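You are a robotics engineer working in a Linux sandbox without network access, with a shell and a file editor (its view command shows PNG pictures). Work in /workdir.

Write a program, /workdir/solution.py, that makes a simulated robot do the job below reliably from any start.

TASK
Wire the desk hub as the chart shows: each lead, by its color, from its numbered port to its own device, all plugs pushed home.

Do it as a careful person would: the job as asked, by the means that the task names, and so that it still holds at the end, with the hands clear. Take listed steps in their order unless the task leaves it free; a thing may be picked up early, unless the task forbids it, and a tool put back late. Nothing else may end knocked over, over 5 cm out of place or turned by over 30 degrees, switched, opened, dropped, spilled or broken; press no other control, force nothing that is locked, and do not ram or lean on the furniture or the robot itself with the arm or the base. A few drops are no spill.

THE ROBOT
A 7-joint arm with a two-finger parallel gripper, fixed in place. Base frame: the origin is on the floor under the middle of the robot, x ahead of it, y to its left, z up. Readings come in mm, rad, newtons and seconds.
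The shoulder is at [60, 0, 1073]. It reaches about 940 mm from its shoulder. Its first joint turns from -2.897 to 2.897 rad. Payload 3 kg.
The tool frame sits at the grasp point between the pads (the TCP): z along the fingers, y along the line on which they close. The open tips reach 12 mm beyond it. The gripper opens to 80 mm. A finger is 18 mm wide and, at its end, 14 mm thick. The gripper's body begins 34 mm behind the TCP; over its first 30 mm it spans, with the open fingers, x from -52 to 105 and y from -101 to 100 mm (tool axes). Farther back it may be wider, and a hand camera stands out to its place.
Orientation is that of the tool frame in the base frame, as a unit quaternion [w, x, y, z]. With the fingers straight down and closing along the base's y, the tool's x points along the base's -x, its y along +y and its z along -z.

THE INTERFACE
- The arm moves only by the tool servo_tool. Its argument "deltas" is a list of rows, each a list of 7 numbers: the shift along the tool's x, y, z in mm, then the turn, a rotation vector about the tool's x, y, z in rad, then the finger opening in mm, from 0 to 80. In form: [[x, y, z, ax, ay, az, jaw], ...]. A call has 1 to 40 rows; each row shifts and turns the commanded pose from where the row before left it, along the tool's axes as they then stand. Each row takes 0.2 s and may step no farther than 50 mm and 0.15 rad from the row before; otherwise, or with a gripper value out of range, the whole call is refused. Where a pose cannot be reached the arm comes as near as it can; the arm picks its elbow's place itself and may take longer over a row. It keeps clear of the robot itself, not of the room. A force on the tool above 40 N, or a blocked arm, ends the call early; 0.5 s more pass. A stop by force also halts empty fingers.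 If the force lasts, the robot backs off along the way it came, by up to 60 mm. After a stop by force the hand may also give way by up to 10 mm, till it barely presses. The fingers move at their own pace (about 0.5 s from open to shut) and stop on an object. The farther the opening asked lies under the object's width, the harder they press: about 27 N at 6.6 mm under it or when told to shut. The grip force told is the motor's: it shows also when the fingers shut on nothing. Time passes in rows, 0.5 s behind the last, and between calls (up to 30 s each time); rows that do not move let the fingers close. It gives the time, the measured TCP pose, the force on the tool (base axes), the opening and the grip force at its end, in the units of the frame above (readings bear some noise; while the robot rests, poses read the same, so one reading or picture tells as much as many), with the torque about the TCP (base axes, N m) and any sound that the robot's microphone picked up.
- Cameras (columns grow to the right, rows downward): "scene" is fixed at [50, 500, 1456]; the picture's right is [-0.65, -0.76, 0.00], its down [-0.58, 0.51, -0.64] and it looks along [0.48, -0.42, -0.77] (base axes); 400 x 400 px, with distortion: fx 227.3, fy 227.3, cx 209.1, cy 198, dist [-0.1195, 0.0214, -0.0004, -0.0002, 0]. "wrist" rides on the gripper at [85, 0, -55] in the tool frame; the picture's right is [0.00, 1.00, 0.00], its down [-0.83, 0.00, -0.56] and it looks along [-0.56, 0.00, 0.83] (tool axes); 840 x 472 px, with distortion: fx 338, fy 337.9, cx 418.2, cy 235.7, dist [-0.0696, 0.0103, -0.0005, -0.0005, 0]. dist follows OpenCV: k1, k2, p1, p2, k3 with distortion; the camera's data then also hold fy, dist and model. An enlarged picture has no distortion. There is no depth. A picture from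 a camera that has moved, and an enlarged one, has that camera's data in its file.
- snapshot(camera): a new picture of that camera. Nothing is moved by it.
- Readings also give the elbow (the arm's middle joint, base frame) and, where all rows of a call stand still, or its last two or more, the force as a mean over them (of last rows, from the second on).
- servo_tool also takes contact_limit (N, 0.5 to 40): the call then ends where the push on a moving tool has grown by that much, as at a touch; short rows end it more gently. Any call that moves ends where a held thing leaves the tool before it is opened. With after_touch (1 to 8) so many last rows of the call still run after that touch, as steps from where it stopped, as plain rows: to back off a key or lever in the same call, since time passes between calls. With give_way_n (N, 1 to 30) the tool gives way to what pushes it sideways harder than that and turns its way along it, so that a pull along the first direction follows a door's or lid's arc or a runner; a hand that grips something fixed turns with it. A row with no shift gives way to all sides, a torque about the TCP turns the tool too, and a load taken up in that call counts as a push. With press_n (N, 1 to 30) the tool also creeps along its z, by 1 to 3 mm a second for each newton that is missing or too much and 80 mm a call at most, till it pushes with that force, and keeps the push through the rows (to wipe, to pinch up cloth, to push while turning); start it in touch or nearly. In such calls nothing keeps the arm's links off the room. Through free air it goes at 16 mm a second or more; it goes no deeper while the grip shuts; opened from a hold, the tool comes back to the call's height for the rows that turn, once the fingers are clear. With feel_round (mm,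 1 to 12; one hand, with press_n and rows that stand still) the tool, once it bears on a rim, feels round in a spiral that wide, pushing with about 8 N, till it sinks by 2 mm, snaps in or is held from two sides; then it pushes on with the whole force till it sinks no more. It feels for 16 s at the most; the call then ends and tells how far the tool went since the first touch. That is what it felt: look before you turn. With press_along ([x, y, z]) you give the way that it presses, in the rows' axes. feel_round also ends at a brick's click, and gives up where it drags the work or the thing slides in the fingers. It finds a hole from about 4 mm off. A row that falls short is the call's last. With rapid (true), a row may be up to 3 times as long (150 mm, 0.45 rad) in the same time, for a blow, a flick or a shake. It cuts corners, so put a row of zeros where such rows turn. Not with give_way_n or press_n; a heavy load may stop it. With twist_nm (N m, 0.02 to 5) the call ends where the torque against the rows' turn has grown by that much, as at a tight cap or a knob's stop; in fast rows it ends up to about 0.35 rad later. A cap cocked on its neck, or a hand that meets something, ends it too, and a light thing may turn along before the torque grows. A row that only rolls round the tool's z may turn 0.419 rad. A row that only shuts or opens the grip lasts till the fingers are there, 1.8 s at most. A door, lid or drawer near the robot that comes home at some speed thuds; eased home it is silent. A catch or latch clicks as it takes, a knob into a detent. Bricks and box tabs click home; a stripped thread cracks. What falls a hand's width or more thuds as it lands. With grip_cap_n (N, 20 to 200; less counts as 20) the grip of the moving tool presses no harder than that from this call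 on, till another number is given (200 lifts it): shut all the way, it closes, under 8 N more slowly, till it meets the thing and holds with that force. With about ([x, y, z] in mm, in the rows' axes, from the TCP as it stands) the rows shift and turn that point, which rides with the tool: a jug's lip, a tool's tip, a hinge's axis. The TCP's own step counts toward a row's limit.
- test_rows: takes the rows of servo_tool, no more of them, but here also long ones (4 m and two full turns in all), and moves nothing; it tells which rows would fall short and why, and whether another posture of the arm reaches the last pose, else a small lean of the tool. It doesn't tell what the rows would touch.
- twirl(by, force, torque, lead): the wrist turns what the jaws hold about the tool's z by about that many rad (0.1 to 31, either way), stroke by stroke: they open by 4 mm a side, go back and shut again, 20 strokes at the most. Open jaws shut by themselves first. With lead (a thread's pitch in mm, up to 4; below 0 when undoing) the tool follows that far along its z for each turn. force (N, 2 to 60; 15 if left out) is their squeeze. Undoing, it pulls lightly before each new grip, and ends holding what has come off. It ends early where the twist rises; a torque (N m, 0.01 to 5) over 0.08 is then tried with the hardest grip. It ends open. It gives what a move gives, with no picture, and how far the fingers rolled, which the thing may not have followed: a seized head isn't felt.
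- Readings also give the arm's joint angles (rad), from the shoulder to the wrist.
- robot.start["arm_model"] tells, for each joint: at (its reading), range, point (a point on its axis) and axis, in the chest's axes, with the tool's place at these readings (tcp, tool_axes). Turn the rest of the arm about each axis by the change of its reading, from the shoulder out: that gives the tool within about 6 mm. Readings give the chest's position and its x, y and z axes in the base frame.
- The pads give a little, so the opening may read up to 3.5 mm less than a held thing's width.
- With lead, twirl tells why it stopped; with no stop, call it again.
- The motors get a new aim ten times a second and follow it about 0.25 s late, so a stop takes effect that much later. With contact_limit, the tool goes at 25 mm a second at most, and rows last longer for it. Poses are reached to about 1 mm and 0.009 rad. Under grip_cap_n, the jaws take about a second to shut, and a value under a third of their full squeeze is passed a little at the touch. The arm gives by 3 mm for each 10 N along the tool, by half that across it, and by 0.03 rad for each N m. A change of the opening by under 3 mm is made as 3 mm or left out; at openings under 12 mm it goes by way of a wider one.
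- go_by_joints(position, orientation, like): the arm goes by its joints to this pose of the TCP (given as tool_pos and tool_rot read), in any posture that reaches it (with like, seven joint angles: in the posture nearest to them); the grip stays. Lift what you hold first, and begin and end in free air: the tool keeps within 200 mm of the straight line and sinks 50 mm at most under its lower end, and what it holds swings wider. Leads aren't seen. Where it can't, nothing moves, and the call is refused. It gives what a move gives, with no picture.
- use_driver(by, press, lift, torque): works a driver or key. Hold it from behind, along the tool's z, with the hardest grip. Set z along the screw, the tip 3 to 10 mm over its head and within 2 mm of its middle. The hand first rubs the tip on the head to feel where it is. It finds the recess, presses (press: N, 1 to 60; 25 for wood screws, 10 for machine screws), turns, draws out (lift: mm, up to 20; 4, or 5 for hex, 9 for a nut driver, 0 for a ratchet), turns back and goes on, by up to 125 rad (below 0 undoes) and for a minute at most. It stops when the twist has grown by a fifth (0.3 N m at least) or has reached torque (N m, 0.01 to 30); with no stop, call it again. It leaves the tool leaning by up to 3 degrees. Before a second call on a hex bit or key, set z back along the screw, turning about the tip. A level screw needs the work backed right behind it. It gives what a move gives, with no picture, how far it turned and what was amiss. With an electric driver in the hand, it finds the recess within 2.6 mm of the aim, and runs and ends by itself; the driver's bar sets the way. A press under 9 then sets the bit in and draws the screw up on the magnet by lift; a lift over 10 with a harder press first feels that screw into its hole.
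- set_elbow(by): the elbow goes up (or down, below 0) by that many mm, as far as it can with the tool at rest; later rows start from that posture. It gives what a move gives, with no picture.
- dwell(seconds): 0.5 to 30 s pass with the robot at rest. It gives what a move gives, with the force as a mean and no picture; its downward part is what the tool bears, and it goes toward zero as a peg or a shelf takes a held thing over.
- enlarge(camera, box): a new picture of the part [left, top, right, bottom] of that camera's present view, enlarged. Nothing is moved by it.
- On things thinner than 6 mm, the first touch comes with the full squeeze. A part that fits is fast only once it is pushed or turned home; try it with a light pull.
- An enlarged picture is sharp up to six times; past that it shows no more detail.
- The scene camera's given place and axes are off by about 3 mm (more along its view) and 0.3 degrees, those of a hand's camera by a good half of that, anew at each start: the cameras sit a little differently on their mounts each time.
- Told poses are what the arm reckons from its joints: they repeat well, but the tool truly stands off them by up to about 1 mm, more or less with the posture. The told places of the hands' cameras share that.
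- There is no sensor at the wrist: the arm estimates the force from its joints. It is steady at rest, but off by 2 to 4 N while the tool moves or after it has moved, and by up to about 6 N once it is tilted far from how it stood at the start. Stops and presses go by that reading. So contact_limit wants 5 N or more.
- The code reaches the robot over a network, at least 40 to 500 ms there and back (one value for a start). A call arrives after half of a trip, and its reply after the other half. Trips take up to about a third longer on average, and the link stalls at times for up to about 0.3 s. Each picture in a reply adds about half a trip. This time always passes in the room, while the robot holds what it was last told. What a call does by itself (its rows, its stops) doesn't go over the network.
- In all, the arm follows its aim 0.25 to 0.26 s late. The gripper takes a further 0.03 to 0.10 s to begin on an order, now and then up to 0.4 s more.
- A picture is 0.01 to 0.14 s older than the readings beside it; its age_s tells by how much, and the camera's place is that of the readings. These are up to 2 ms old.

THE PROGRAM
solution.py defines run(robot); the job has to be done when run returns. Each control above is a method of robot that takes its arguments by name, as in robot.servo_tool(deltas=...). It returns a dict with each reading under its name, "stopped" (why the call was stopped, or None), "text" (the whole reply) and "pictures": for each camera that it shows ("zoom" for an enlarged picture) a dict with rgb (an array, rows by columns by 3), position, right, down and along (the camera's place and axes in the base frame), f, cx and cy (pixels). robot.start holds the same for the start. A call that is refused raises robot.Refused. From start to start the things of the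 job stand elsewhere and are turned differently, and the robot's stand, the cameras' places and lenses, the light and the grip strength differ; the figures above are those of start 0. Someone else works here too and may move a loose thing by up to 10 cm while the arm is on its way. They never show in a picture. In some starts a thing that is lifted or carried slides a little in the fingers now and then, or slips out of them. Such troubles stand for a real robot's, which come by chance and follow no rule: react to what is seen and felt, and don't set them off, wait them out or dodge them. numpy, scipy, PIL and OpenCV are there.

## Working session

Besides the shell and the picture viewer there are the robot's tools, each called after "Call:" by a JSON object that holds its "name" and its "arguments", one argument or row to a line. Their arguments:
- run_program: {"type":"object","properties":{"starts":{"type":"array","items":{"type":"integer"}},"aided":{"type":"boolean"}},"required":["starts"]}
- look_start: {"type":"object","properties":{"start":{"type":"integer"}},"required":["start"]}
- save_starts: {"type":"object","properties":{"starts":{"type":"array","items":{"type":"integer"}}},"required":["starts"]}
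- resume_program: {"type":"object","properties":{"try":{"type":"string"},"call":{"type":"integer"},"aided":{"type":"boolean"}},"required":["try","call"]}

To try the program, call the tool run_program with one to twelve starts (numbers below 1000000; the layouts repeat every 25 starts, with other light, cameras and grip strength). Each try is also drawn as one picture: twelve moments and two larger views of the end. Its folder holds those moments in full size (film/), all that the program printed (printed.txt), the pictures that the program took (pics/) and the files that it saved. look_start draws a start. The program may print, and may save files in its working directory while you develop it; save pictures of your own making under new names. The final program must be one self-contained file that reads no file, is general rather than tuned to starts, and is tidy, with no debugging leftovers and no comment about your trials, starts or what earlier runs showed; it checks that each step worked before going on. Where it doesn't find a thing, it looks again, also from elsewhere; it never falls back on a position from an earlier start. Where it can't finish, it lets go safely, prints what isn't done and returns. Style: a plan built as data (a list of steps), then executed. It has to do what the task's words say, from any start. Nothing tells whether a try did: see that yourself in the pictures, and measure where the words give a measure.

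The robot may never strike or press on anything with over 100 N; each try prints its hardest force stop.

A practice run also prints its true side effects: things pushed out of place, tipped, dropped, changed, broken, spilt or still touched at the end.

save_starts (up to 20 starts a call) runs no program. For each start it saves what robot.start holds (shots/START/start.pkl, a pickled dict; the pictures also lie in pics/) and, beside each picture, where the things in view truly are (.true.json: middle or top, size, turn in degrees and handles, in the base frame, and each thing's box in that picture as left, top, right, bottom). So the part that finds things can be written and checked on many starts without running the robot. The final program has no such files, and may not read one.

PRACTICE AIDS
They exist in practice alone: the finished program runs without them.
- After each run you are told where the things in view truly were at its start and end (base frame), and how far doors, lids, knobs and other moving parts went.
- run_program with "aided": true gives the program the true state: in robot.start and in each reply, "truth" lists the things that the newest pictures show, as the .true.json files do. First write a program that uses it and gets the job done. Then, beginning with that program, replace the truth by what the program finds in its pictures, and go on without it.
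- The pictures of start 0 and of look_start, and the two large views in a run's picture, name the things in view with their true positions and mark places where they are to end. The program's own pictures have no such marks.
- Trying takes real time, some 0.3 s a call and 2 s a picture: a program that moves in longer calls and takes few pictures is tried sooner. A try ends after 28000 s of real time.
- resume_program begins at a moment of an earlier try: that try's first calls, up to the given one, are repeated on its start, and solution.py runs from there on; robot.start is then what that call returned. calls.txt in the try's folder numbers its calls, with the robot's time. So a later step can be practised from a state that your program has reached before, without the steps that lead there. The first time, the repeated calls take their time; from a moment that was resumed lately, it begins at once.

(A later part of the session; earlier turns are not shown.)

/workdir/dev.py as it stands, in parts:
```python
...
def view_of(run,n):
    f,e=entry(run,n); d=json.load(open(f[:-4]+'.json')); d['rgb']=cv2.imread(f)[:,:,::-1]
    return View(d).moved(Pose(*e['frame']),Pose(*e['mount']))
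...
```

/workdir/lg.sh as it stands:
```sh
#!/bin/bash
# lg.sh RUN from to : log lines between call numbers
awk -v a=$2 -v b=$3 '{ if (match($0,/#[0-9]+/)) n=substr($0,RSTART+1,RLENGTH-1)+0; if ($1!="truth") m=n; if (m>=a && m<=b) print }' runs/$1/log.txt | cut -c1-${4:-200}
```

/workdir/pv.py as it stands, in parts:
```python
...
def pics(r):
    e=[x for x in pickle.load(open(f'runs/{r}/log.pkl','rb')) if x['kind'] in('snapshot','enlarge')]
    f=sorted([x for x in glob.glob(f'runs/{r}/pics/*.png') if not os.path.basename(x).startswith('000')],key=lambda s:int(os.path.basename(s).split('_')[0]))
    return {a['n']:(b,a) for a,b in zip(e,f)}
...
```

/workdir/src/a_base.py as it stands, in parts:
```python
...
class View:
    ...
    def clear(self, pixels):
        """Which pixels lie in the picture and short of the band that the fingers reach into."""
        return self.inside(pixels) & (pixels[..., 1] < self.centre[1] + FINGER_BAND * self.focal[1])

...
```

```bash
cd /workdir
cat > sm.py <<'E'
import sys,re
run=sys.argv[1]; bad='-b' in sys.argv
for st in [a for a in sys.argv[2:] if a[0]!='-']:
    print('==',st); L=open(f'runs/{run}_start{st}/log.txt').read().split('\n'); cur=None; ok=[]
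    def flush():
        global cur
        if cur:
            s=' '.join(cur)
            if bad and s.endswith('OK') and not re.search('POP|feel|STOP|tug|survey|LOST',s): ok.append(cur[0].split()[1])
            else:
                if ok: print('   ok:',' '.join(ok)); ok.clear()
                print(s)
        cur=None
    for l in L:
        m=re.match(r'> #(\d+) connect \[ (\S+)\]',l)
        if m: flush(); cur=[f'{m[1]} {m[2]}']; phase=''; continue
        if 'check_seats' in l:
            flush(); g=re.findall(r'(\w+>\w+):(\S+?)[ }]',l); print('   seats',re.search(r'#\d+',l)[0],' '.join(f'{a}:{b}' for a,b in g if b=='None' or float(b)>3.4)); continue
        if re.search('Error|Traceback',l): print(l[:200])
        if cur is None:
            if ' pop' in l and l.strip().startswith('#'): print('   POP',l[:70])
            continue
        if m:=re.search(r'locate  -> \[Plug\(\w+ \[\s*(\S+)\s+(\S+)\s+(\S+?)\s*\]@(\S+) w(\S+) m(\S+)',l): cur.append(f'({float(m[1]):.0f},{float(m[2]):.0f},{float(m[3]):.0f}@{m[4]} m{m[6][1:]})')
        elif 'locate  -> None' in l: cur.append('NOTFOUND')
        elif m:=re.search(r'truth #\d+ in plug axes \[\s*(\S+)\s+(\S+)\s+(\S+?)\s*\] dyaw (\S+)',l):
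            if abs(float(m[2]))>2 or abs(float(m[1])+16)>4 or abs(float(m[4]))>6: cur.append(f'ERR[{m[1]},{m[2]},{m[3]},{m[4]}]')
        elif m:=re.search(r'choose_grip  -> \[(\S+) (None|Grip\(Hold\(b(\d+)\S* a\S+ t(\d+)\S* y(\S+)\) o(\d+) ahead(\S+) eo\d+ (\w+))',l): cur.append('NOGRIP' if m[2]=='None' else f'c{float(m[1]):.0f} b{m[3]}t{m[4]}y{m[5]}a{m[7]}'+('' if m[8]=='final' else ' DRAG'))
        elif 'survey [' in l: cur.append('survey')
        elif m:=re.search(r'take  -> (\w+)',l): cur.append('w'+w if m[1]=='Hold' else f'blocked z{z}')
        elif m:=re.search(r'measure_hold  -> (.*)',l): cur.append('H:'+m[1][:44])
        elif m:=re.search(r'> #\d+ (plug_in|lay_down|turn_over|reseat)',l): phase=m[1]; cur.append(m[1]) if m[1]!='plug_in' else 0
        elif m:=re.search(r'connect  -> (\w+)',l): cur.append('OK' if m[1]=='True' else 'x')
        elif m:=re.match(r'\s+#(\d+) t\d+ \w+ p\[\s*(\S+)\s+(\S+)\s+(\S+?)\s*\] F\[(.*?)\] w(\S+)',l):
            w=m[6]; z=m[4]
            if ' pop' in l: cur.append(f'POP#{m[1]}')
            if 'feel_round' in l: cur.append('feel')
            if 'passed its limit' in l: cur.append(f'STOP#{m[1]}')
            if 'left the tool' in l: cur.append(f'LOST#{m[1]}')
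            if "'contact_limit': 10.0" in l and 'stopped' in l and 'left the' not in l: cur.append(f'tug#{m[1]}')
    flush()
    if ok: print('   ok:',' '.join(ok))
E
python3 sm.py 011 -b 0 1 2 3 4 6 | cut -c1-190
```

```text
== 0
34 red>DRIVE (-55,80,6@-18 m.003) c1 b24t25y0a0 w13.2 LOST#48 lay_down x
   ok: red>DRIVE red>port1 orange>VIDEO
129 orange>port6 (-26,-33,6@25 m.010) c2 b20t20y-12a0 w16.3 feel OK
154 white>port2 survey (-75,200,5@-47 m.045) c5 b20t20y12a16 w16.1 OK
   ok: white>LIGHT yellow>port3
255 yellow>CARDS (-57,312,6@53 m.004) c52 b24t29y-24a26 w13.6 POP#269 feel feel OK
   seats #301 red>DRIVE:None
   ok: green>port4 green>MIC
352 blue>port5 (-109,-171,5@-1 m.003) c17 b24t20y0a40 w16.7 POP#369 lay_down x
   seats #386 green>MIC:None
386 blue>port5 (-91,-41,6@34 m.018) ERR[-97.6,-89.4,-21.,-34.2] c14 b20t20y0a16 w16.5 feel feel feel lay_down x
438 blue>port5 survey survey NOTFOUND x
   seats #516 
   ok: blue>FAN
516 red>DRIVE survey survey NOTFOUND x
552 red>DRIVE survey survey NOTFOUND x
588 red>DRIVE survey survey NOTFOUND x
624 green>MIC (-99,-161,7@-42 m.018) ERR[-16.5,-1.2,2.2,-88.6] c0 b20t20y0a0 w10.6 turn_over x
643 green>MIC (-77,-187,6@-80 m.007) c17 b24t8y24a0 DRAG blocked z27.9 x
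658 green>MIC (-77,-187,6@-78 m.006) c24 b24t8y24a0 DRAG blocked z27.6 x
673 blue>port5 (-93,-57,6@28 m.015) c2 b20t20y0a0 w16.9 feel feel feel lay_down x
== 1
   ok: red>DRIVE red>port1 orange>VIDEO orange>port6
134 white>LIGHT (-96,138,6@-8 m.004) c5 b20t20y0a40 w13.2 feel OK
   seats #361 
   ok: white>port2 blue>FAN blue>port5 yellow>port3 yellow>CARDS green>port4 green>MIC
== 2
   ok: red>DRIVE red>port1 blue>port5 blue>FAN orange>VIDEO
161 orange>port6 (-11,-43,6@19 m.006) c69 b52t8y0a0 DRAG w2.1 lay_down tug#175 POP#179 x
   seats #189 blue>port5:None
   ok: orange>port6
214 green>port4 (-113,-197,6@100 m.024) c5 b20t14y0a26 w16.2 feel OK
   ok: green>MIC white>port2 white>LIGHT
330 yellow>port3 (-12,310,6@-3 m.005) c31 b52t29y-24a0 DRAG w2.1 lay_down x
   ok: yellow>port3
374 yellow>CARDS (-24,355,6@62 m.006) NOGRIP x
381 yellow>CARDS (-24,355,6@63 m.006) NOGRIP x
387 yellow>CARDS (-24,355,6@63 m.005) NOGRIP x
   seats #401 
401 blue>port5 survey (-66,-157,6@96 m.008) NOGRIP x
420 blue>port5 (-66,-157,6@96 m.009) NOGRIP x
426 blue>port5 (-66,-157,7@96 m.009) NOGRIP x
432 yellow>CARDS (-24,355,5@63 m.006) NOGRIP x
440 yellow>CARDS (-24,355,6@63 m.006) NOGRIP x
446 yellow>CARDS (-24,355,5@63 m.006) NOGRIP x
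   seats #460 
460 blue>port5 (-66,-157,7@96 m.008) NOGRIP x
466 blue>port5 (-66,-157,6@96 m.009) NOGRIP x
472 blue>port5 (-66,-157,6@96 m.009) NOGRIP x
478 yellow>CARDS (-24,355,6@63 m.006) NOGRIP x
485 yellow>CARDS (-24,355,6@62 m.005) NOGRIP x
491 yellow>CARDS (-24,355,6@63 m.005) NOGRIP x
   seats #505 
505 blue>port5 (-66,-157,6@96 m.009) NOGRIP x
511 blue>port5 (-66,-157,7@96 m.008) NOGRIP x
517 blue>port5 (-66,-157,7@96 m.009) NOGRIP x
523 yellow>CARDS (-24,355,6@63 m.006) NOGRIP x
530 yellow>CARDS (-24,355,6@63 m.006) NOGRIP x
536 yellow>CARDS (-24,355,6@63 m.006) NOGRIP x
   seats #550 
== 3
   ok: red>DRIVE red>port1 blue>FAN
110 blue>port5 (-50,-98,6@35 m.004) c1 b24t20y0a0 w15.9 feel OK
   ok: orange>VIDEO orange>port6 white>port2 white>LIGHT yellow>port3
268 yellow>CARDS (-60,316,6@46 m.003) c32 b31t25y0a-28 w2.4 x
286 yellow>CARDS (-62,332,6@61 m.004) c56 b17t29y-24a8 w12.9 POP#312 OK
   seats #321 red>DRIVE:None
   seats #383 
   ok: green>port4 green>MIC
383 red>DRIVE survey (-19,346,6@8 m.004) c1 b24t25y0a0 w12.9 OK
   seats #430 
== 4
   ok: red>DRIVE red>port1 orange>VIDEO orange>port6 blue>FAN blue>port5 green>port4
211 green>MIC survey survey NOTFOUND x
254 green>MIC survey survey NOTFOUND x
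290 green>MIC survey survey NOTFOUND x
   ok: white>port2 white>LIGHT yellow>port3
404 yellow>CARDS (-13,348,5@59 m.007) NOGRIP x
411 yellow>CARDS (-13,348,5@59 m.007) NOGRIP x
417 yellow>CARDS (-13,348,5@59 m.006) NOGRIP x
   seats #431 
431 green>MIC survey survey NOTFOUND x
467 green>MIC survey survey NOTFOUND x
503 green>MIC survey survey NOTFOUND x
539 yellow>CARDS (-13,348,5@59 m.006) NOGRIP x
546 yellow>CARDS (-13,348,5@59 m.005) NOGRIP x
552 yellow>CARDS (-13,348,5@59 m.006) NOGRIP x
   seats #566 
566 green>MIC survey survey NOTFOUND x
602 green>MIC survey survey NOTFOUND x
638 green>MIC survey survey NOTFOUND x
674 yellow>CARDS (-13,348,5@59 m.005) NOGRIP x
== 6
   ok: red>DRIVE red>port1 blue>FAN blue>port5
136 orange>VIDEO (-119,-71,5@9 m.004) c0 b20t20y0a0 w13.0 feel OK
   seats #362 
   ok: orange>port6 white>port2 white>LIGHT yellow>port3 yellow>CARDS green>port4 green>MIC
```

```bash
cd /workdir && python3 sm.py 011 -b 5 7 8 9 17 | awk '{k=$2" "$NF" "$(NF-1); if (k==p && /NOGRIP|NOTFOUND/) next; p=k; print}' | cut -c1-170; grep -v "^      #" runs/011_start10/log.txt | cut -c1-120 | head -20
```

```text
== 5
   ok: white>port2 white>LIGHT red>DRIVE
108 red>port1 (-50,12,5@-58 m.006) c57 b44t29y12a0 DRAG blocked z19.7 x
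124 red>port1 (-49,10,5@-63 m.006) c51 b52t20y24a0 DRAG w2.5 tug#137 lay_down tug#138 x
143 red>port1 (-46,18,5@-57 m.007) c41 b52t8y12a0 DRAG blocked z26.3 x
   ok: blue>FAN blue>port5 orange>VIDEO orange>port6
262 yellow>port3 (-62,312,6@23 m.008) c17 b20t20y0a26 blocked z19.1 x
278 yellow>port3 (-61,312,5@23 m.007) c19 b17t25y0a0 blocked z19.7 x
293 yellow>port3 (-61,312,5@23 m.006) c22 b20t20y0a16 blocked z18.5 x
   ok: yellow>CARDS
335 green>port4 (-148,-249,6@21 m.004) c0 b20t20y0a0 w16.1 tug#349 OK
   seats #397 white>port2:4.00 red>DRIVE:None
   ok: green>MIC
397 red>DRIVE survey survey NOTFOUND x
505 red>port1 (-47,18,6@-58 m.006) c49 b52t8y12a0 DRAG blocked z25.8 x
522 red>port1 (-46,18,5@-57 m.006) c56 b52t8y12a0 DRAG blocked z27.1 x
537 red>port1 (-47,18,5@-58 m.006) c59 b44t14y24a0 DRAG blocked z22.6 x
552 yellow>port3 (-61,316,6@45 m.007) c22 b31t20y0a0 blocked z19.3 x
567 yellow>port3 (-62,316,6@45 m.008) c23 b28t20y0a-18 blocked z19.3 x
582 yellow>port3 (-61,317,6@50 m.007) c27 b28t20y-12a0 blocked z19.1 x
   seats #605 white>port2:4.50
605 red>DRIVE survey survey NOTFOUND x
713 red>port1 (-47,19,6@-58 m.005) c65 b52t8y12a0 DRAG blocked z30.8 x
730 red>port1 (-46,18,6@-57 m.006) c70 b44t14y24a0 DRAG blocked z22.6 x
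745 red>port1 (-46,18,6@-58 m.008) c77 b52t8y12a0 DRAG blocked z29.9 x
760 yellow>port3 (-61,317,5@50 m.010) c29 b24t20y-12a-28 blocked z19.3 x
775 yellow>port3 (-61,318,6@53 m.006) c29 b31t25y-12a-28 blocked z20. x
790 yellow>port3 (-59,318,5@58 m.007) c22 b28t25y-24a-18 blocked z20.5 x
   seats #813 white>port2:4.50
== 7
   ok: white>port2 white>LIGHT
84 red>DRIVE (-23,32,6@12 m.004) c11 b31t25y12a-28 tug#97 w13.0 feel tug#112 tug#115 lay_down x
127 red>DRIVE (-122,353,6@43 m.009) c3 b17t29y0a0 w13.7 feel feel feel lay_down x
179 red>DRIVE (-108,347,6@35 m.016) c5 b20t29y0a16 w14.0 feel feel feel lay_down x
   ok: red>port1
267 blue>FAN (-10,-132,5@25 m.004) c4 b28t29y-12a0 w13.1 feel OK
   ok: blue>port5 orange>VIDEO orange>port6 yellow>port3 yellow>CARDS green>port4
450 green>MIC (-64,-371,5@-67 m.002) c74 b44t20y24a0 DRAG blocked z21. x
466 green>MIC (-64,-370,5@-67 m.002) c85 b44t20y24a0 DRAG w5.0 lay_down tug#480 STOP#485 x
== 8
   ok: orange>VIDEO orange>port6 red>DRIVE red>port1 white>LIGHT white>port2 blue>FAN blue>port5 yellow>port3
264 yellow>CARDS (-26,356,6@63 m.004) NOGRIP x
283 green>port4 (-17,-277,6@-27 m.004) c75 b52t14y12a0 DRAG w2.7 lay_down POP#303 x
   seats #312 blue>FAN:None orange>VIDEO:None
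312 green>port4 (-67,-208,6@-9 m.005) c6 b24t20y0a40 w0.0 x
331 green>port4 (-105,-193,6@-9 m.003) c11 b17t29y12a40 w0.0 x
   seats #380 
   ok: green>MIC
380 orange>VIDEO survey (-210,-207,7@-137 m.010) c12 b20t20y0a40 w0.0 x
412 orange>VIDEO (-182,-179,7@-146 m.011) c15 b17t29y0a40 w7.4 x
434 orange>VIDEO (-162,-163,8@-153 m.012) c5 b17t20y0a40 w0.0 x
   ok: blue>FAN
492 yellow>CARDS (-25,356,6@63 m.003) NOGRIP x
   seats #553 
   ok: green>port4
553 orange>VIDEO survey survey NOTFOUND x
690 yellow>CARDS (-25,356,6@63 m.004) NOGRIP x
   seats #716 
== 9
   ok: orange>VIDEO orange>port6 white>port2 white>LIGHT red>DRIVE
160 red>port1 (-59,12,6@-61 m.003) c26 b31t14y24a0 blocked z26.3 x
176 red>port1 (-58,11,5@-62 m.003) c55 b44t29y12a0 DRAG blocked z19.3 x
191 red>port1 (-57,10,6@-62 m.003) c61 b52t14y24a0 DRAG w2.9 tug#204 lay_down tug#205 x
   ok: yellow>port3
236 yellow>CARDS (-30,317,6@41 m.004) c3 b28t25y-12a0 w13.1 feel feel feel STOP#278 lay_down x
286 yellow>CARDS survey (-179,342,6@90 m.003) c0 b20t20y0a0 w13.3 OK
332 green>port4 (-8,-300,6@-26 m.003) NOGRIP x
   ok: green>MIC blue>FAN
401 blue>port5 (-141,-133,5@31 m.004) c0 b20t20y0a0 w16.2 OK reseat
   seats #442 white>port2:7.00
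442 white>port2 survey survey (-402,446,9@91 m.060) ERR[-404.2,-368.3,-19.1,-92.8] c33 b31t25y0a0 blocked z157.2 x
514 white>port2 (-402,447,9@96 m.045) ERR[-415.5,-334.8,124.9,-97.5] c39 b17t25y0a-28 blocked z159.2 x
546 white>port2 (-401,446,9@92 m.061) ERR[-406.9,-364.6,-15.8,-93.5] c41 b28t20y0a0 blocked z159.2 x
578 red>port1 (-62,31,6@-51 m.008) c35 b20t29y12a-18 w16.2 POP#595 tug#598 tug#599 tug#600 lay_down x
   seats #615 
   ok: red>port1
644 green>port4 (-9,-302,6@-38 m.004) NOGRIP x
   seats #671 
671 white>port2 (-400,455,8@96 m.091) ERR[-292.9,-284.1,-125.4,34.1] c5 b17t20y0a40 blocked z138.9 x
701 white>port2 (-400,454,8@96 m.089) ERR[-295.6,-283.4,-120.6,34.0] c12 b24t29y-12a40 blocked z139.8 x
730 white>port2 (-400,454,8@96 m.089) ERR[-295.9,-282.8,-121.1,33.9] c16 b17t20y0a40 blocked z139.8 x
759 green>port4 (-9,-302,6@-37 m.004) NOGRIP x
== 17
   ok: red>DRIVE red>port1 blue>FAN
109 blue>port5 (-122,-125,5@13 m.019) c20 b20t20y0a40 w16.2 feel feel feel lay_down x
   ok: blue>port5 orange>VIDEO
217 orange>port6 (-12,-24,6@27 m.008) NOGRIP x
   ok: green>port4 green>MIC white>port2 white>LIGHT
340 yellow>port3 (-29,322,6@14 m.004) c16 b28t20y0a0 w16.2 POP#354 OK
   seats #376 red>DRIVE:None
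376 yellow>CARDS (-58,364,6@69 m.004) c46 b52t29y-24a0 DRAG w2.2 lay_down x
   seats #430 
   ok: yellow>CARDS
430 red>DRIVE survey (-51,287,6@41 m.003) c21 b28t25y-12a0 POP#454 w13.3 OK
   seats #475 yellow>CARDS:None
475 orange>port6 (-14,-25,6@28 m.027) c80 b52t8y-24a0 DRAG w2.2 lay_down tug#489 POP#493 x
   seats #503 blue>port5:None
503 orange>port6 (-85,7,6@59 m.006) c5 b17t29y0a0 blocked z26.4 x
   ok: orange>port6
546 yellow>CARDS survey survey NOTFOUND x
   seats #664 
664 blue>port5 (-22,-153,6@-60 m.003) NOGRIP x
  < #0 spot_hub  -> [0.02 [102.7 666.2 740. ]@58] 
      REFUSED go_by_joints it found no way there; nothing moved
      REFUSED go_by_joints it found no way there; nothing moved
      REFUSED go_by_joints it found no way there; nothing moved
  < #10 spot_hub  -> [0.12 [235.6 620.5 740. ]@93] 
      REFUSED go_by_joints it found no way there; nothing moved
  < #14 spot_hub  -> [0.06 [247.5 653.5 740. ]@90] 
      REFUSED go_by_joints it found no way there; nothing moved
      REFUSED go_by_joints it found no way there; nothing moved
  < #21 spot_hub  -> [0.22 [249.7 648.2 740. ]@88] 
      REFUSED go_by_joints it found no way there; nothing moved
      REFUSED go_by_joints it found no way there; nothing moved
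      REFUSED go_by_joints it found no way there; nothing moved
      REFUSED go_by_joints it found no way there; nothing moved
      REFUSED go_by_joints it found no way there; nothing moved
      REFUSED go_by_joints it found no way there; nothing moved
      REFUSED go_by_joints it found no way there; nothing moved
      REFUSED go_by_joints it found no way there; nothing moved
      REFUSED go_by_joints it found no way there; nothing moved
      REFUSED go_by_joints it found no way there; nothing moved
```

```bash
cd /workdir && for a in 0:269 0:369 2:179 3:312 8:303 9:595 17:354 17:454 17:493; do s=${a%:*}; n=${a#*:}; echo "-- $a"; ./lg.sh 011_start$s $((n-2)) $n 125 | grep "^      #" | sed "s/{'contact_limit': /{/; s/servo //; s/  */ /g" | cut -c1-100; done; grep -h "choose_grip\|connect  ->" runs/011_start*/log.txt | awk '/choose_grip/{a=$0; sub(/.*ahead/,"",a); sub(/ .*/,"",a); if ($0~/None/) a="none"; if ($0~/drag/) a="drag"} /connect/{c[a" "$NF]++; a="nf"} END{for(k in c) print k, c[k]}' | sort -n | tr '\n' ';'; python3 pv.py 011_start0 2 0.9 0:259 0:356 3:290 17:344 17:441 2:165
```

```text
-- 0:269
 #267 t376 p[-70.5 292.3 15.7] F[3.8 0. 0.5] w26.4 {10.0} 
 #268 t377 p[-70.6 292.2 16.1] F[ 3. -0.3 1.5] w13.6 
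 #269 t379 p[-90.2 266.8 16.9] F[ 3.8 -1. 1.2] w13.6 {10.0} pop 
-- 0:369
 #367 t537 p[-133.2 -170.7 31.1] F[ 2.5 -2.6 -0.3] w16.7 {10.0} 
 #368 t539 p[-132.6 -170.9 87.3] F[ 3.9 -1.5 -0.7] w16.9 {10.0} 
 #369 t545 p[-89.3 -50.8 87.3] F[ 2.9 -1.5 2.1] w17.6 {10.0} pop 
-- 2:179
 #177 t282 p[-113.3 -30.9 14.1] F[-1.1 -0.8 1.1] w14.1 
 #178 t284 p[-119.9 -29.6 42.9] F[11.6 -2.3 -5.6] w14.7 
 #179 t285 p[-145.6 -29.8 150.8] F[ 1.5 -0.9 0.3] w14.1 pop 
-- 3:312
 #310 t518 p[-18.4 253.4 47. ] F[-1.4 0.1 0.3] w18.9 
 #311 t520 p[-22.5 253.2 76.8] F[-0.1 -0.2 -1.5] w19.2 
 #312 t522 p[-69.9 253.1 149.3] F[ 0.4 -1. 0.3] w18.9 pop 
-- 8:303
 #301 t461 p[-119.1 -200.3 15.4] F[-0.6 0.1 2. ] w13.8 
 #302 t462 p[-127. -200.2 45. ] F[-0.4 -0.5 -0.6] w13.8 
 #303 t464 p[-147.3 -200.8 149.5] F[-1.8 -0.9 -0.5] w13.8 pop, pop 
-- 9:595
 #593 t818 p[-92.5 71. 18.5] F[ 1.6 -6.3 3.2] w16.2 {10.0} q[ 2.1 0.8 -0.8 2.4 -0.7 -0.4 
 #594 t819 p[-94. 72. 31.2] F[-2. -1.8 -0.1] w16.2 {10.0} q[ 2.1 0.8 -0.8 2.4 -0.7 -0.4 
 #595 t822 p[-94.3 71.6 88.3] F[-2.1 -1.9 -0.3] w16.2 {10.0} pop q[ 2.1 0.5 -0.9 2.5 -0.7 -0
-- 17:354
 #352 t592 p[-55.7 316.4 17. ] F[-0.3 3.5 9. ] w16.2 
 #353 t593 p[-56.2 315.1 28.6] F[ 0. 0.2 -0.1] w16.2 {10.0} 
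 #354 t596 p[-84.7 315.1 88. ] F[-0.5 2. 0.4] w16.2 {10.0} pop 
-- 17:454
 #452 t739 p[-71.7 268.3 31.2] F[-0.6 -0.2 4.5] w23.1 
 #453 t741 p[-70.9 268.7 17.4] F[0.9 2. 5.7] w23.2 {6} 
 #454 t742 p[-70.7 268.3 17.4] F[1.1 2.1 6.4] w13.3 pop 
-- 17:493
 #491 t795 p[-113.4 -32. 14.3] F[-0. -1.1 1.2] w14.2 
 #492 t796 p[-120.5 -30.6 42.5] F[11.6 -1.7 -3.9] w15.0 
 #493 t798 p[-143.6 -30.8 146.9] F[12.2 -3.3 -7.1] w13.8 pop 
-28 False 5;-28 True 2;-18 False 3;-18 True 1;0 False 12;0 True 104;drag False 20;nf False 25;none False 48;8 True 2;16 False 3;16 True 2;26 False 1;26 True 7;40 False 10;40 True 7;
```

View /workdir/view/a.png

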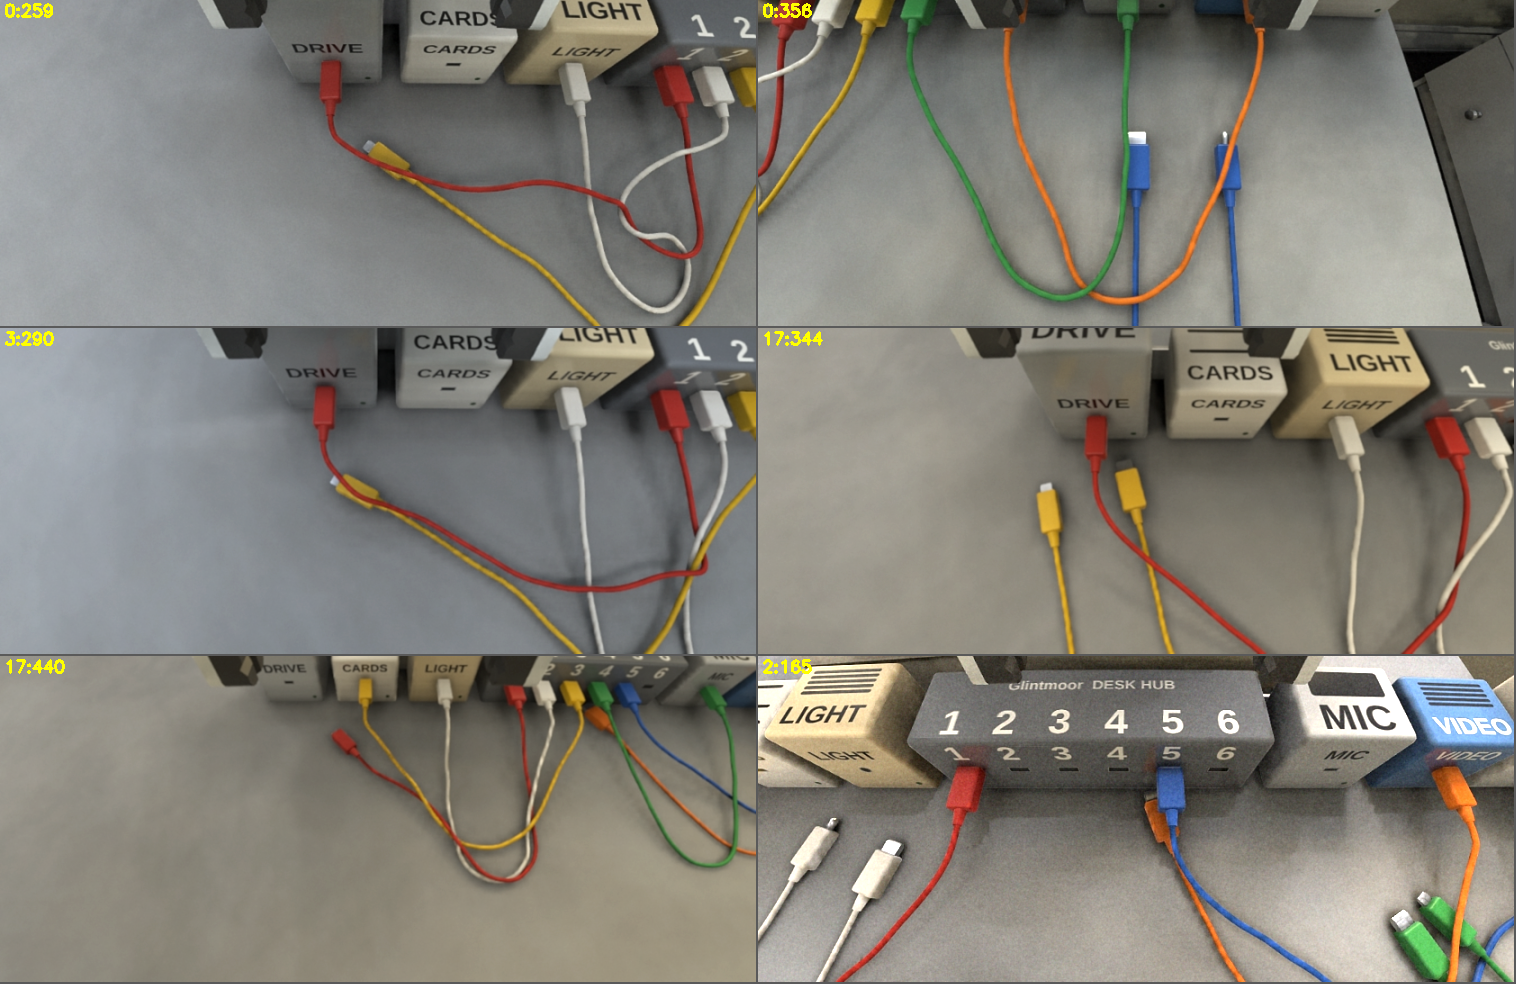

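```bash
cd /workdir && for s in 0 1 2 3 6 10 17; do echo $s $(stat -c %y runs/011_start$s/log.txt runs/011_start$s/film.png runs/011_start$s/pics/000_wrist.png | cut -c12-19) $(tail -1 runs/011_start$s/log.txt | cut -c1-10) $(ls runs/011_start$s/pics/*.png | wc -l); done; python3 - <<'E'
import pv,subprocess,re
a=[]
for s in (0,1,2,3,6,7,9,17):
    P=pv.pics(f'011_start{s}'); L=open(f'runs/011_start{s}/log.txt').read()
    feels=[int(x) for x in re.findall(r'#(\d+) t\d+ servo[^\n]*feel_round',L)]; last=-99
    for n,(f,e) in P.items():
        if e['kind']=='enlarge' and any(0<m-n<6 for m in feels):
            if n-last>25: a.append(f'{s}:{n}'); print(s,n,e['ctx']['socket'],[round(float(v)) for v in e['ctx']['hold']],end=' | ')
            last=n
subprocess.run(['python3','pv.py','011_start0','5','0.53']+a[:15])
E
```

```text
0 19:25:27 00:00:00 00:00:00 cpu 54.883 203
1 19:09:12 00:00:00 00:00:00 cpu 17.775 83
2 19:14:07 00:00:00 00:00:00 cpu 64.803 174
3 19:11:46 00:00:00 00:00:00 cpu 21.481 103
6 19:09:37 00:00:00 00:00:00 cpu 17.048 84
10 18:54:05 00:00:00 00:00:00 cpu 7.8318 32
17 19:19:04 00:00:00 00:00:00 cpu 50.211 192
0 147 port 6 [20, 9, 20] | 0 275 CARDS [24, 11, 29] | 0 406 port 5 [20, 10, 20] | 0 691 port 5 [20, 10, 20] | 1 160 LIGHT [21, 10, 20] | 2 240 port 4 [19, 9, 14] | 3 128 port 5 [24, 10, 20] | 6 154 VIDEO [20, 9, 20] | 7 104 DRIVE [38, 10, 25] | 7 145 DRIVE [17, 10, 29] | 7 198 DRIVE [19, 11, 29] | 7 285 FAN [28, 11, 29] | 9 254 CARDS [28, 10, 25] | 17 129 port 5 [19, 13, 20] | 
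```

View /workdir/view/a.png

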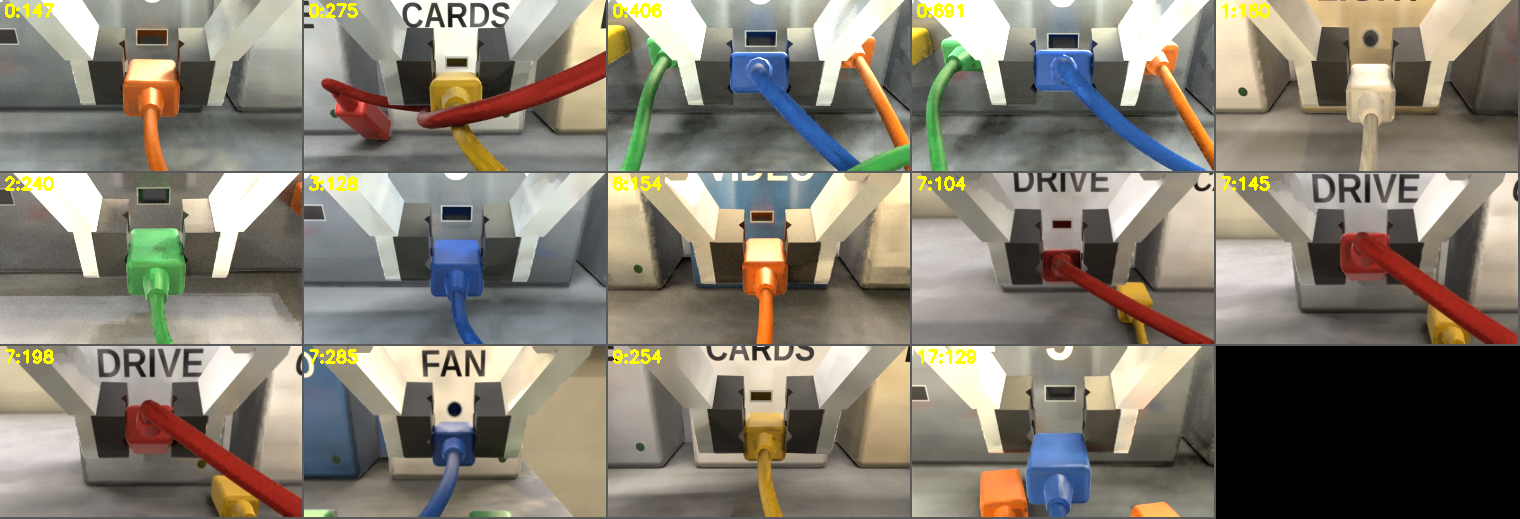

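```bash
cd /workdir && ls && wc -l src/* && cat src/a_base.py src/b_rig.py
```

```text
build.sh
dev.py
exp1.py
exp2.py
exp3.py
exp4.py
exp5.py
exp6.py
explib.py
ik.py
lg.sh
lib0.py
mont.py
pics
pv.py
rigs.pkl
runs
shots
show.py
show2.py
sm.py
solution.py
src
src_010
start0
t1.py
t_chart.py
t_chart0.py
t_hue.py
t_mask.py
t_plug.py
t_rig.py
t_seg.py
t_spot.py
tab.py
view
  193 src/a_base.py
   55 src/b2_fit.py
   31 src/b_rig.py
   62 src/c_chart.py
  197 src/d_leads.py
  118 src/e_arm.py
  119 src/f_grip.py
  374 src/g_job.py
   85 src/z_dev.py
 1234 total
"""Wire the desk hub as its chart shows, with the hand camera and a two-finger gripper."""
import re
from collections import defaultdict
from copy import copy
from dataclasses import dataclass, replace
from itertools import combinations, permutations, product

import cv2
import numpy as np
from scipy import ndimage
from scipy.optimize import least_squares, linear_sum_assignment, minimize
from scipy.spatial.transform import Rotation

UP = np.array([0.0, 0.0, 1.0])
SHOULDER = np.array([60.0, 0.0, 1073.0])
WRIST_BACK, WRIST_ASIDE = 207.0, 88.0  # The wrist's centre, behind the TCP and off the tool's axis.
LEAST_STRETCH, MOST_STRETCH = 270.0, 692.0  # Its usable distance from the shoulder.
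DESK_Z = 740.0  # Usual desk height; refined from the sockets.

# The hub and its devices stand in a row with their faces in one plane. Rig axes, in mm:
# x into the faces, y to the left, z up from the desk, the origin under the hub's face.
SOCKET_Z = 36.0
BOX_DEPTH = 66.0
HUB_HALF_WIDTH, HUB_HEIGHT, DEVICE_HALF_WIDTH = 110.0, 72.0, 35.0
DIGIT_ROW_X = 14.0
WORK_LOW, WORK_HIGH = (-420.0, -376.0), (0.0, 520.0)  # Corners of the part of the desk that is searched.

BODY_LENGTH, PLUG_HEIGHT, RELIEF_LENGTH, CORD_LENGTH = 29.5, 11.0, 14.0, 370.0
PLUG_WIDTHS = {"wide": 17.0, "small": 14.0}
CLUTTER_CELL = 1.5

# The chart leans back behind the hub. Its lines run from a row of device tiles, in the order
# in which the devices stand, down to a dark bar with the port numbers.
CHART_LEAN = np.radians(14)
CHART_BAR = (126.0, 147.0, 24.0)  # Half width, height of its middle, half height.
CHART_PORT_ENDS, CHART_DEVICE_ENDS = (42.0, 179.0), (67.3, 247.0)  # Pitch and height of the line ends.

HUES = dict(zip(("red", "orange", "yellow", "green", "blue"), np.radians([2.5, 22.5, 46.5, 128, -138])))
SATURATIONS = dict(zip(HUES, (0.6, 0.6, 0.6, 0.42, 0.52)))
COLORS = [*HUES, "white"]

PAD_GIVE = 0.8  # The opening reads so much less than a held plug's width.
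CARRY_Z = 88.0  # The TCP's height while it carries a plug over the other cords.
TUG = 10.0  # The most, in newtons, that a cord is pulled.

CAMERA_PLACE = np.array([85.0, 0.0, -55.0])  # In tool axes.
MOUNT_SPREAD = np.array([1.5, 1.5, 2.5, 0.003, 0.003, 0.003])  # Doubt about the camera's seat, in its axes.
HAND_BOX = [300, 260, 540, 440]  # The part of the wrist picture that shows a held plug.
FINGER_BAND = 0.24  # Tangent of the angle below the wrist camera's axis where the fingertips begin.


@dataclass(frozen=True)
class Socket:
    name: str
    y: float
    size: tuple  # Width and height of the dark opening.
    box_height: float
    end: str  # Which plug of a lead it takes.
    tip: float  # Length of that plug's metal tip.

    @property
    def centre(self):
        return np.array([0.0, self.y, SOCKET_Z])

    @property
    def plug_width(self):
        return PLUG_WIDTHS[self.end]


PORTS = [Socket(f"port {n}", 119.0 - 34 * n, (12.6, 5.0), HUB_HEIGHT, "wide", 9.0) for n in range(1, 7)]
DEVICES = [
    Socket("DRIVE", 341.0, (9.4, 3.8), 105.0, "small", 6.5),
    Socket("CARDS", 253.0, (9.4, 3.8), 70.0, "small", 6.5),
    Socket("LIGHT", 165.0, (6.4, 6.4), 82.0, "small", 10.0),
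    Socket("MIC", -165.0, (9.4, 3.8), 77.0, "small", 6.5),
    Socket("VIDEO", -253.0, (9.4, 3.8), 70.0, "small", 6.5),
    Socket("FAN", -341.0, (6.4, 6.4), 125.0, "small", 10.0),
]
SOCKETS = PORTS + DEVICES
BOXES = [(0.0, HUB_HALF_WIDTH, HUB_HEIGHT)] + [(d.y, DEVICE_HALF_WIDTH, d.box_height) for d in DEVICES]


# ---------------------------------------------------------------- geometry


def turn_about(axis, angle):
    return Rotation.from_rotvec(np.eye(3)[axis] * angle).as_matrix()


def wrap(angle):
    return (angle + np.pi) % (2 * np.pi) - np.pi


def grid(*axes):
    return np.stack(np.meshgrid(*axes, indexing="ij"), -1)


@dataclass(frozen=True)
class Pose:
    p: np.ndarray
    R: np.ndarray

    def __matmul__(self, other):
        return Pose(self.p + self.R @ other.p, self.R @ other.R)

    def inverse(self):
        return Pose(-self.R.T @ self.p, self.R.T)

    def apply(self, points):
        return np.asarray(points, float) @ self.R.T + self.p

    def shifted(self, x=0.0, y=0.0, z=0.0):
        return Pose(self.p + [x, y, z], self.R)

    @property
    def yaw(self):
        return np.arctan2(-self.R[0, 1], self.R[1, 1])


def level_pose(p, yaw=0.0):
    return Pose(np.array(p, float), turn_about(2, yaw))


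def small_pose(values):
    return Pose(np.array(values[:3], float), Rotation.from_rotvec(values[3:6]).as_matrix())


STILL = level_pose([0, 0, 0])


def hand_pose(p, yaw=0.0, tilt=0.0):
    """Fingers down and leaning toward the heading yaw by tilt degrees, the camera behind them."""
    return Pose(np.array(p, float), turn_about(2, yaw) @ turn_about(1, np.pi - np.radians(tilt)))


class View:
    """A picture with its camera."""

    def __init__(self, picture):
        self.rgb = np.asarray(picture["rgb"], np.float32)
        axes = np.array([picture["right"], picture["down"], picture["along"]], float).T
        self.pose = Pose(np.array(picture["position"], float), Rotation.from_matrix(axes).as_matrix())
        self.focal = np.array([picture["f"], picture.get("fy", picture["f"])], float)
        self.centre = np.array([picture["cx"], picture["cy"]], float)
        self.dist = np.array(picture.get("dist", np.zeros(5)), float)

    def project(self, points):
        """Pixels of points; those behind the camera or far off its axis land outside the picture."""
        q = (np.asarray(points, float) - self.pose.p) @ self.pose.R
        depth = np.maximum(q[..., 2], 1e-3)
        x, y = np.clip(q[..., 0] / depth, -9, 9), np.clip(q[..., 1] / depth, -9, 9)
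        k1, k2, p1, p2, k3 = self.dist
        r2 = x * x + y * y
        gain = 1 + r2 * (k1 + r2 * (k2 + r2 * k3))
        u = x * gain + 2 * p1 * x * y + p2 * (r2 + 2 * x * x)
        v = y * gain + p1 * (r2 + 2 * y * y) + 2 * p2 * x * y
        pixels = np.stack([u, v], -1) * self.focal + self.centre
        return np.where((r2 < 4)[..., None], pixels, -1e3)

    def rays(self, pixels):
        flat = (np.asarray(pixels, float).reshape(-1, 1, 2) - self.centre) / self.focal
        ideal = cv2.undistortPoints(flat, np.eye(3), self.dist)[:, 0]
        return (np.c_[ideal, np.ones(len(ideal))] @ self.pose.R.T).reshape(np.shape(pixels)[:-1] + (3,))

    def inside(self, pixels):
        rows, cols = self.rgb.shape[:2]
        return ((pixels >= 0) & (pixels <= [cols - 1, rows - 1])).all(-1)

    def clear(self, pixels):
        """Which pixels lie in the picture and short of the band that the fingers reach into."""
        return self.inside(pixels) & (pixels[..., 1] < self.centre[1] + FINGER_BAND * self.focal[1])

    def moved(self, frame=None, mount=None):
        """The same picture in another frame, or with its camera corrected in its own axes."""
        view = copy(self)
        view.pose = (frame or STILL).inverse() @ self.pose @ (mount or STILL)
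        return view

    def sample(self, points, image=None):
        return sample(self.rgb if image is None else image, self.project(points))

    def log_gray(self, blur=0.6):
        return np.log(cv2.GaussianBlur(self.rgb.mean(2), (0, 0), blur) + 6)


def sample(image, pixels, method=cv2.INTER_LINEAR):
    """Values of an image at an array of sub-pixel places; zero outside it."""
    flat = pixels.reshape(-1, 2).astype(np.float32)
    count, cols = len(flat), 4096
    padded = np.zeros((-(-count // cols) * cols, 2), np.float32)
    padded[:count] = flat
    values = cv2.remap(image, padded.reshape(-1, cols, 2), None, method)
    return values.reshape(-1, *image.shape[2:])[:count].reshape(pixels.shape[:-1] + image.shape[2:])


# ---------------------------------------------------------------- finding the hub


def spot_hub(view):
    """Rough rig pose from the row of six bright digits on the hub's top, and its contrast."""
    cell = 2.5
    span = np.arange(-1000, 1000, cell)
    points = grid(span + SHOULDER[0], span, [DESK_Z + HUB_HEIGHT])[:, :, 0]
    pixels = view.project(points)
    seen = view.inside(pixels) & (np.linalg.norm(points - view.pose.p, axis=-1) < 750)
    seen = ndimage.binary_erosion(seen, iterations=3)
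    bright = cv2.GaussianBlur(sample(view.log_gray(), pixels), (0, 0), 4 / cell)
    peaks = np.argwhere(seen & (bright == ndimage.maximum_filter(bright, 3)))
    yaws = np.radians(np.arange(0, 180, 1.5))
    steps = np.arange(-1, 12) * 17 / cell
    along = np.stack([-np.sin(yaws), np.cos(yaws)], -1)
    best = (0.0, None)
    for sign in (1, -1):
        teeth = peaks[:, None, None] + sign * along[:, None] * steps[:, None]
        values = sample(bright, teeth[..., ::-1])
        score = (values[..., 1::2] - np.maximum(values[..., 0:-1:2], values[..., 2::2])).min(-1)
        score[sample(seen.astype(np.float32), teeth[..., ::-1]).min(-1) < 0.99] = 0
        i, j = np.unravel_index(score.argmax(), score.shape)
        if score[i, j] > best[0]:
            middle = teeth[i, j, 6] * cell + span[0]
            yaw = yaws[j] + np.pi * (middle @ [np.cos(yaws[j]), np.sin(yaws[j])] < 0)
            row = level_pose([middle[0] + SHOULDER[0], middle[1], DESK_Z], yaw)
            best = (score[i, j], row @ level_pose([-DIGIT_ROW_X, 0, 0]))
    return best
```

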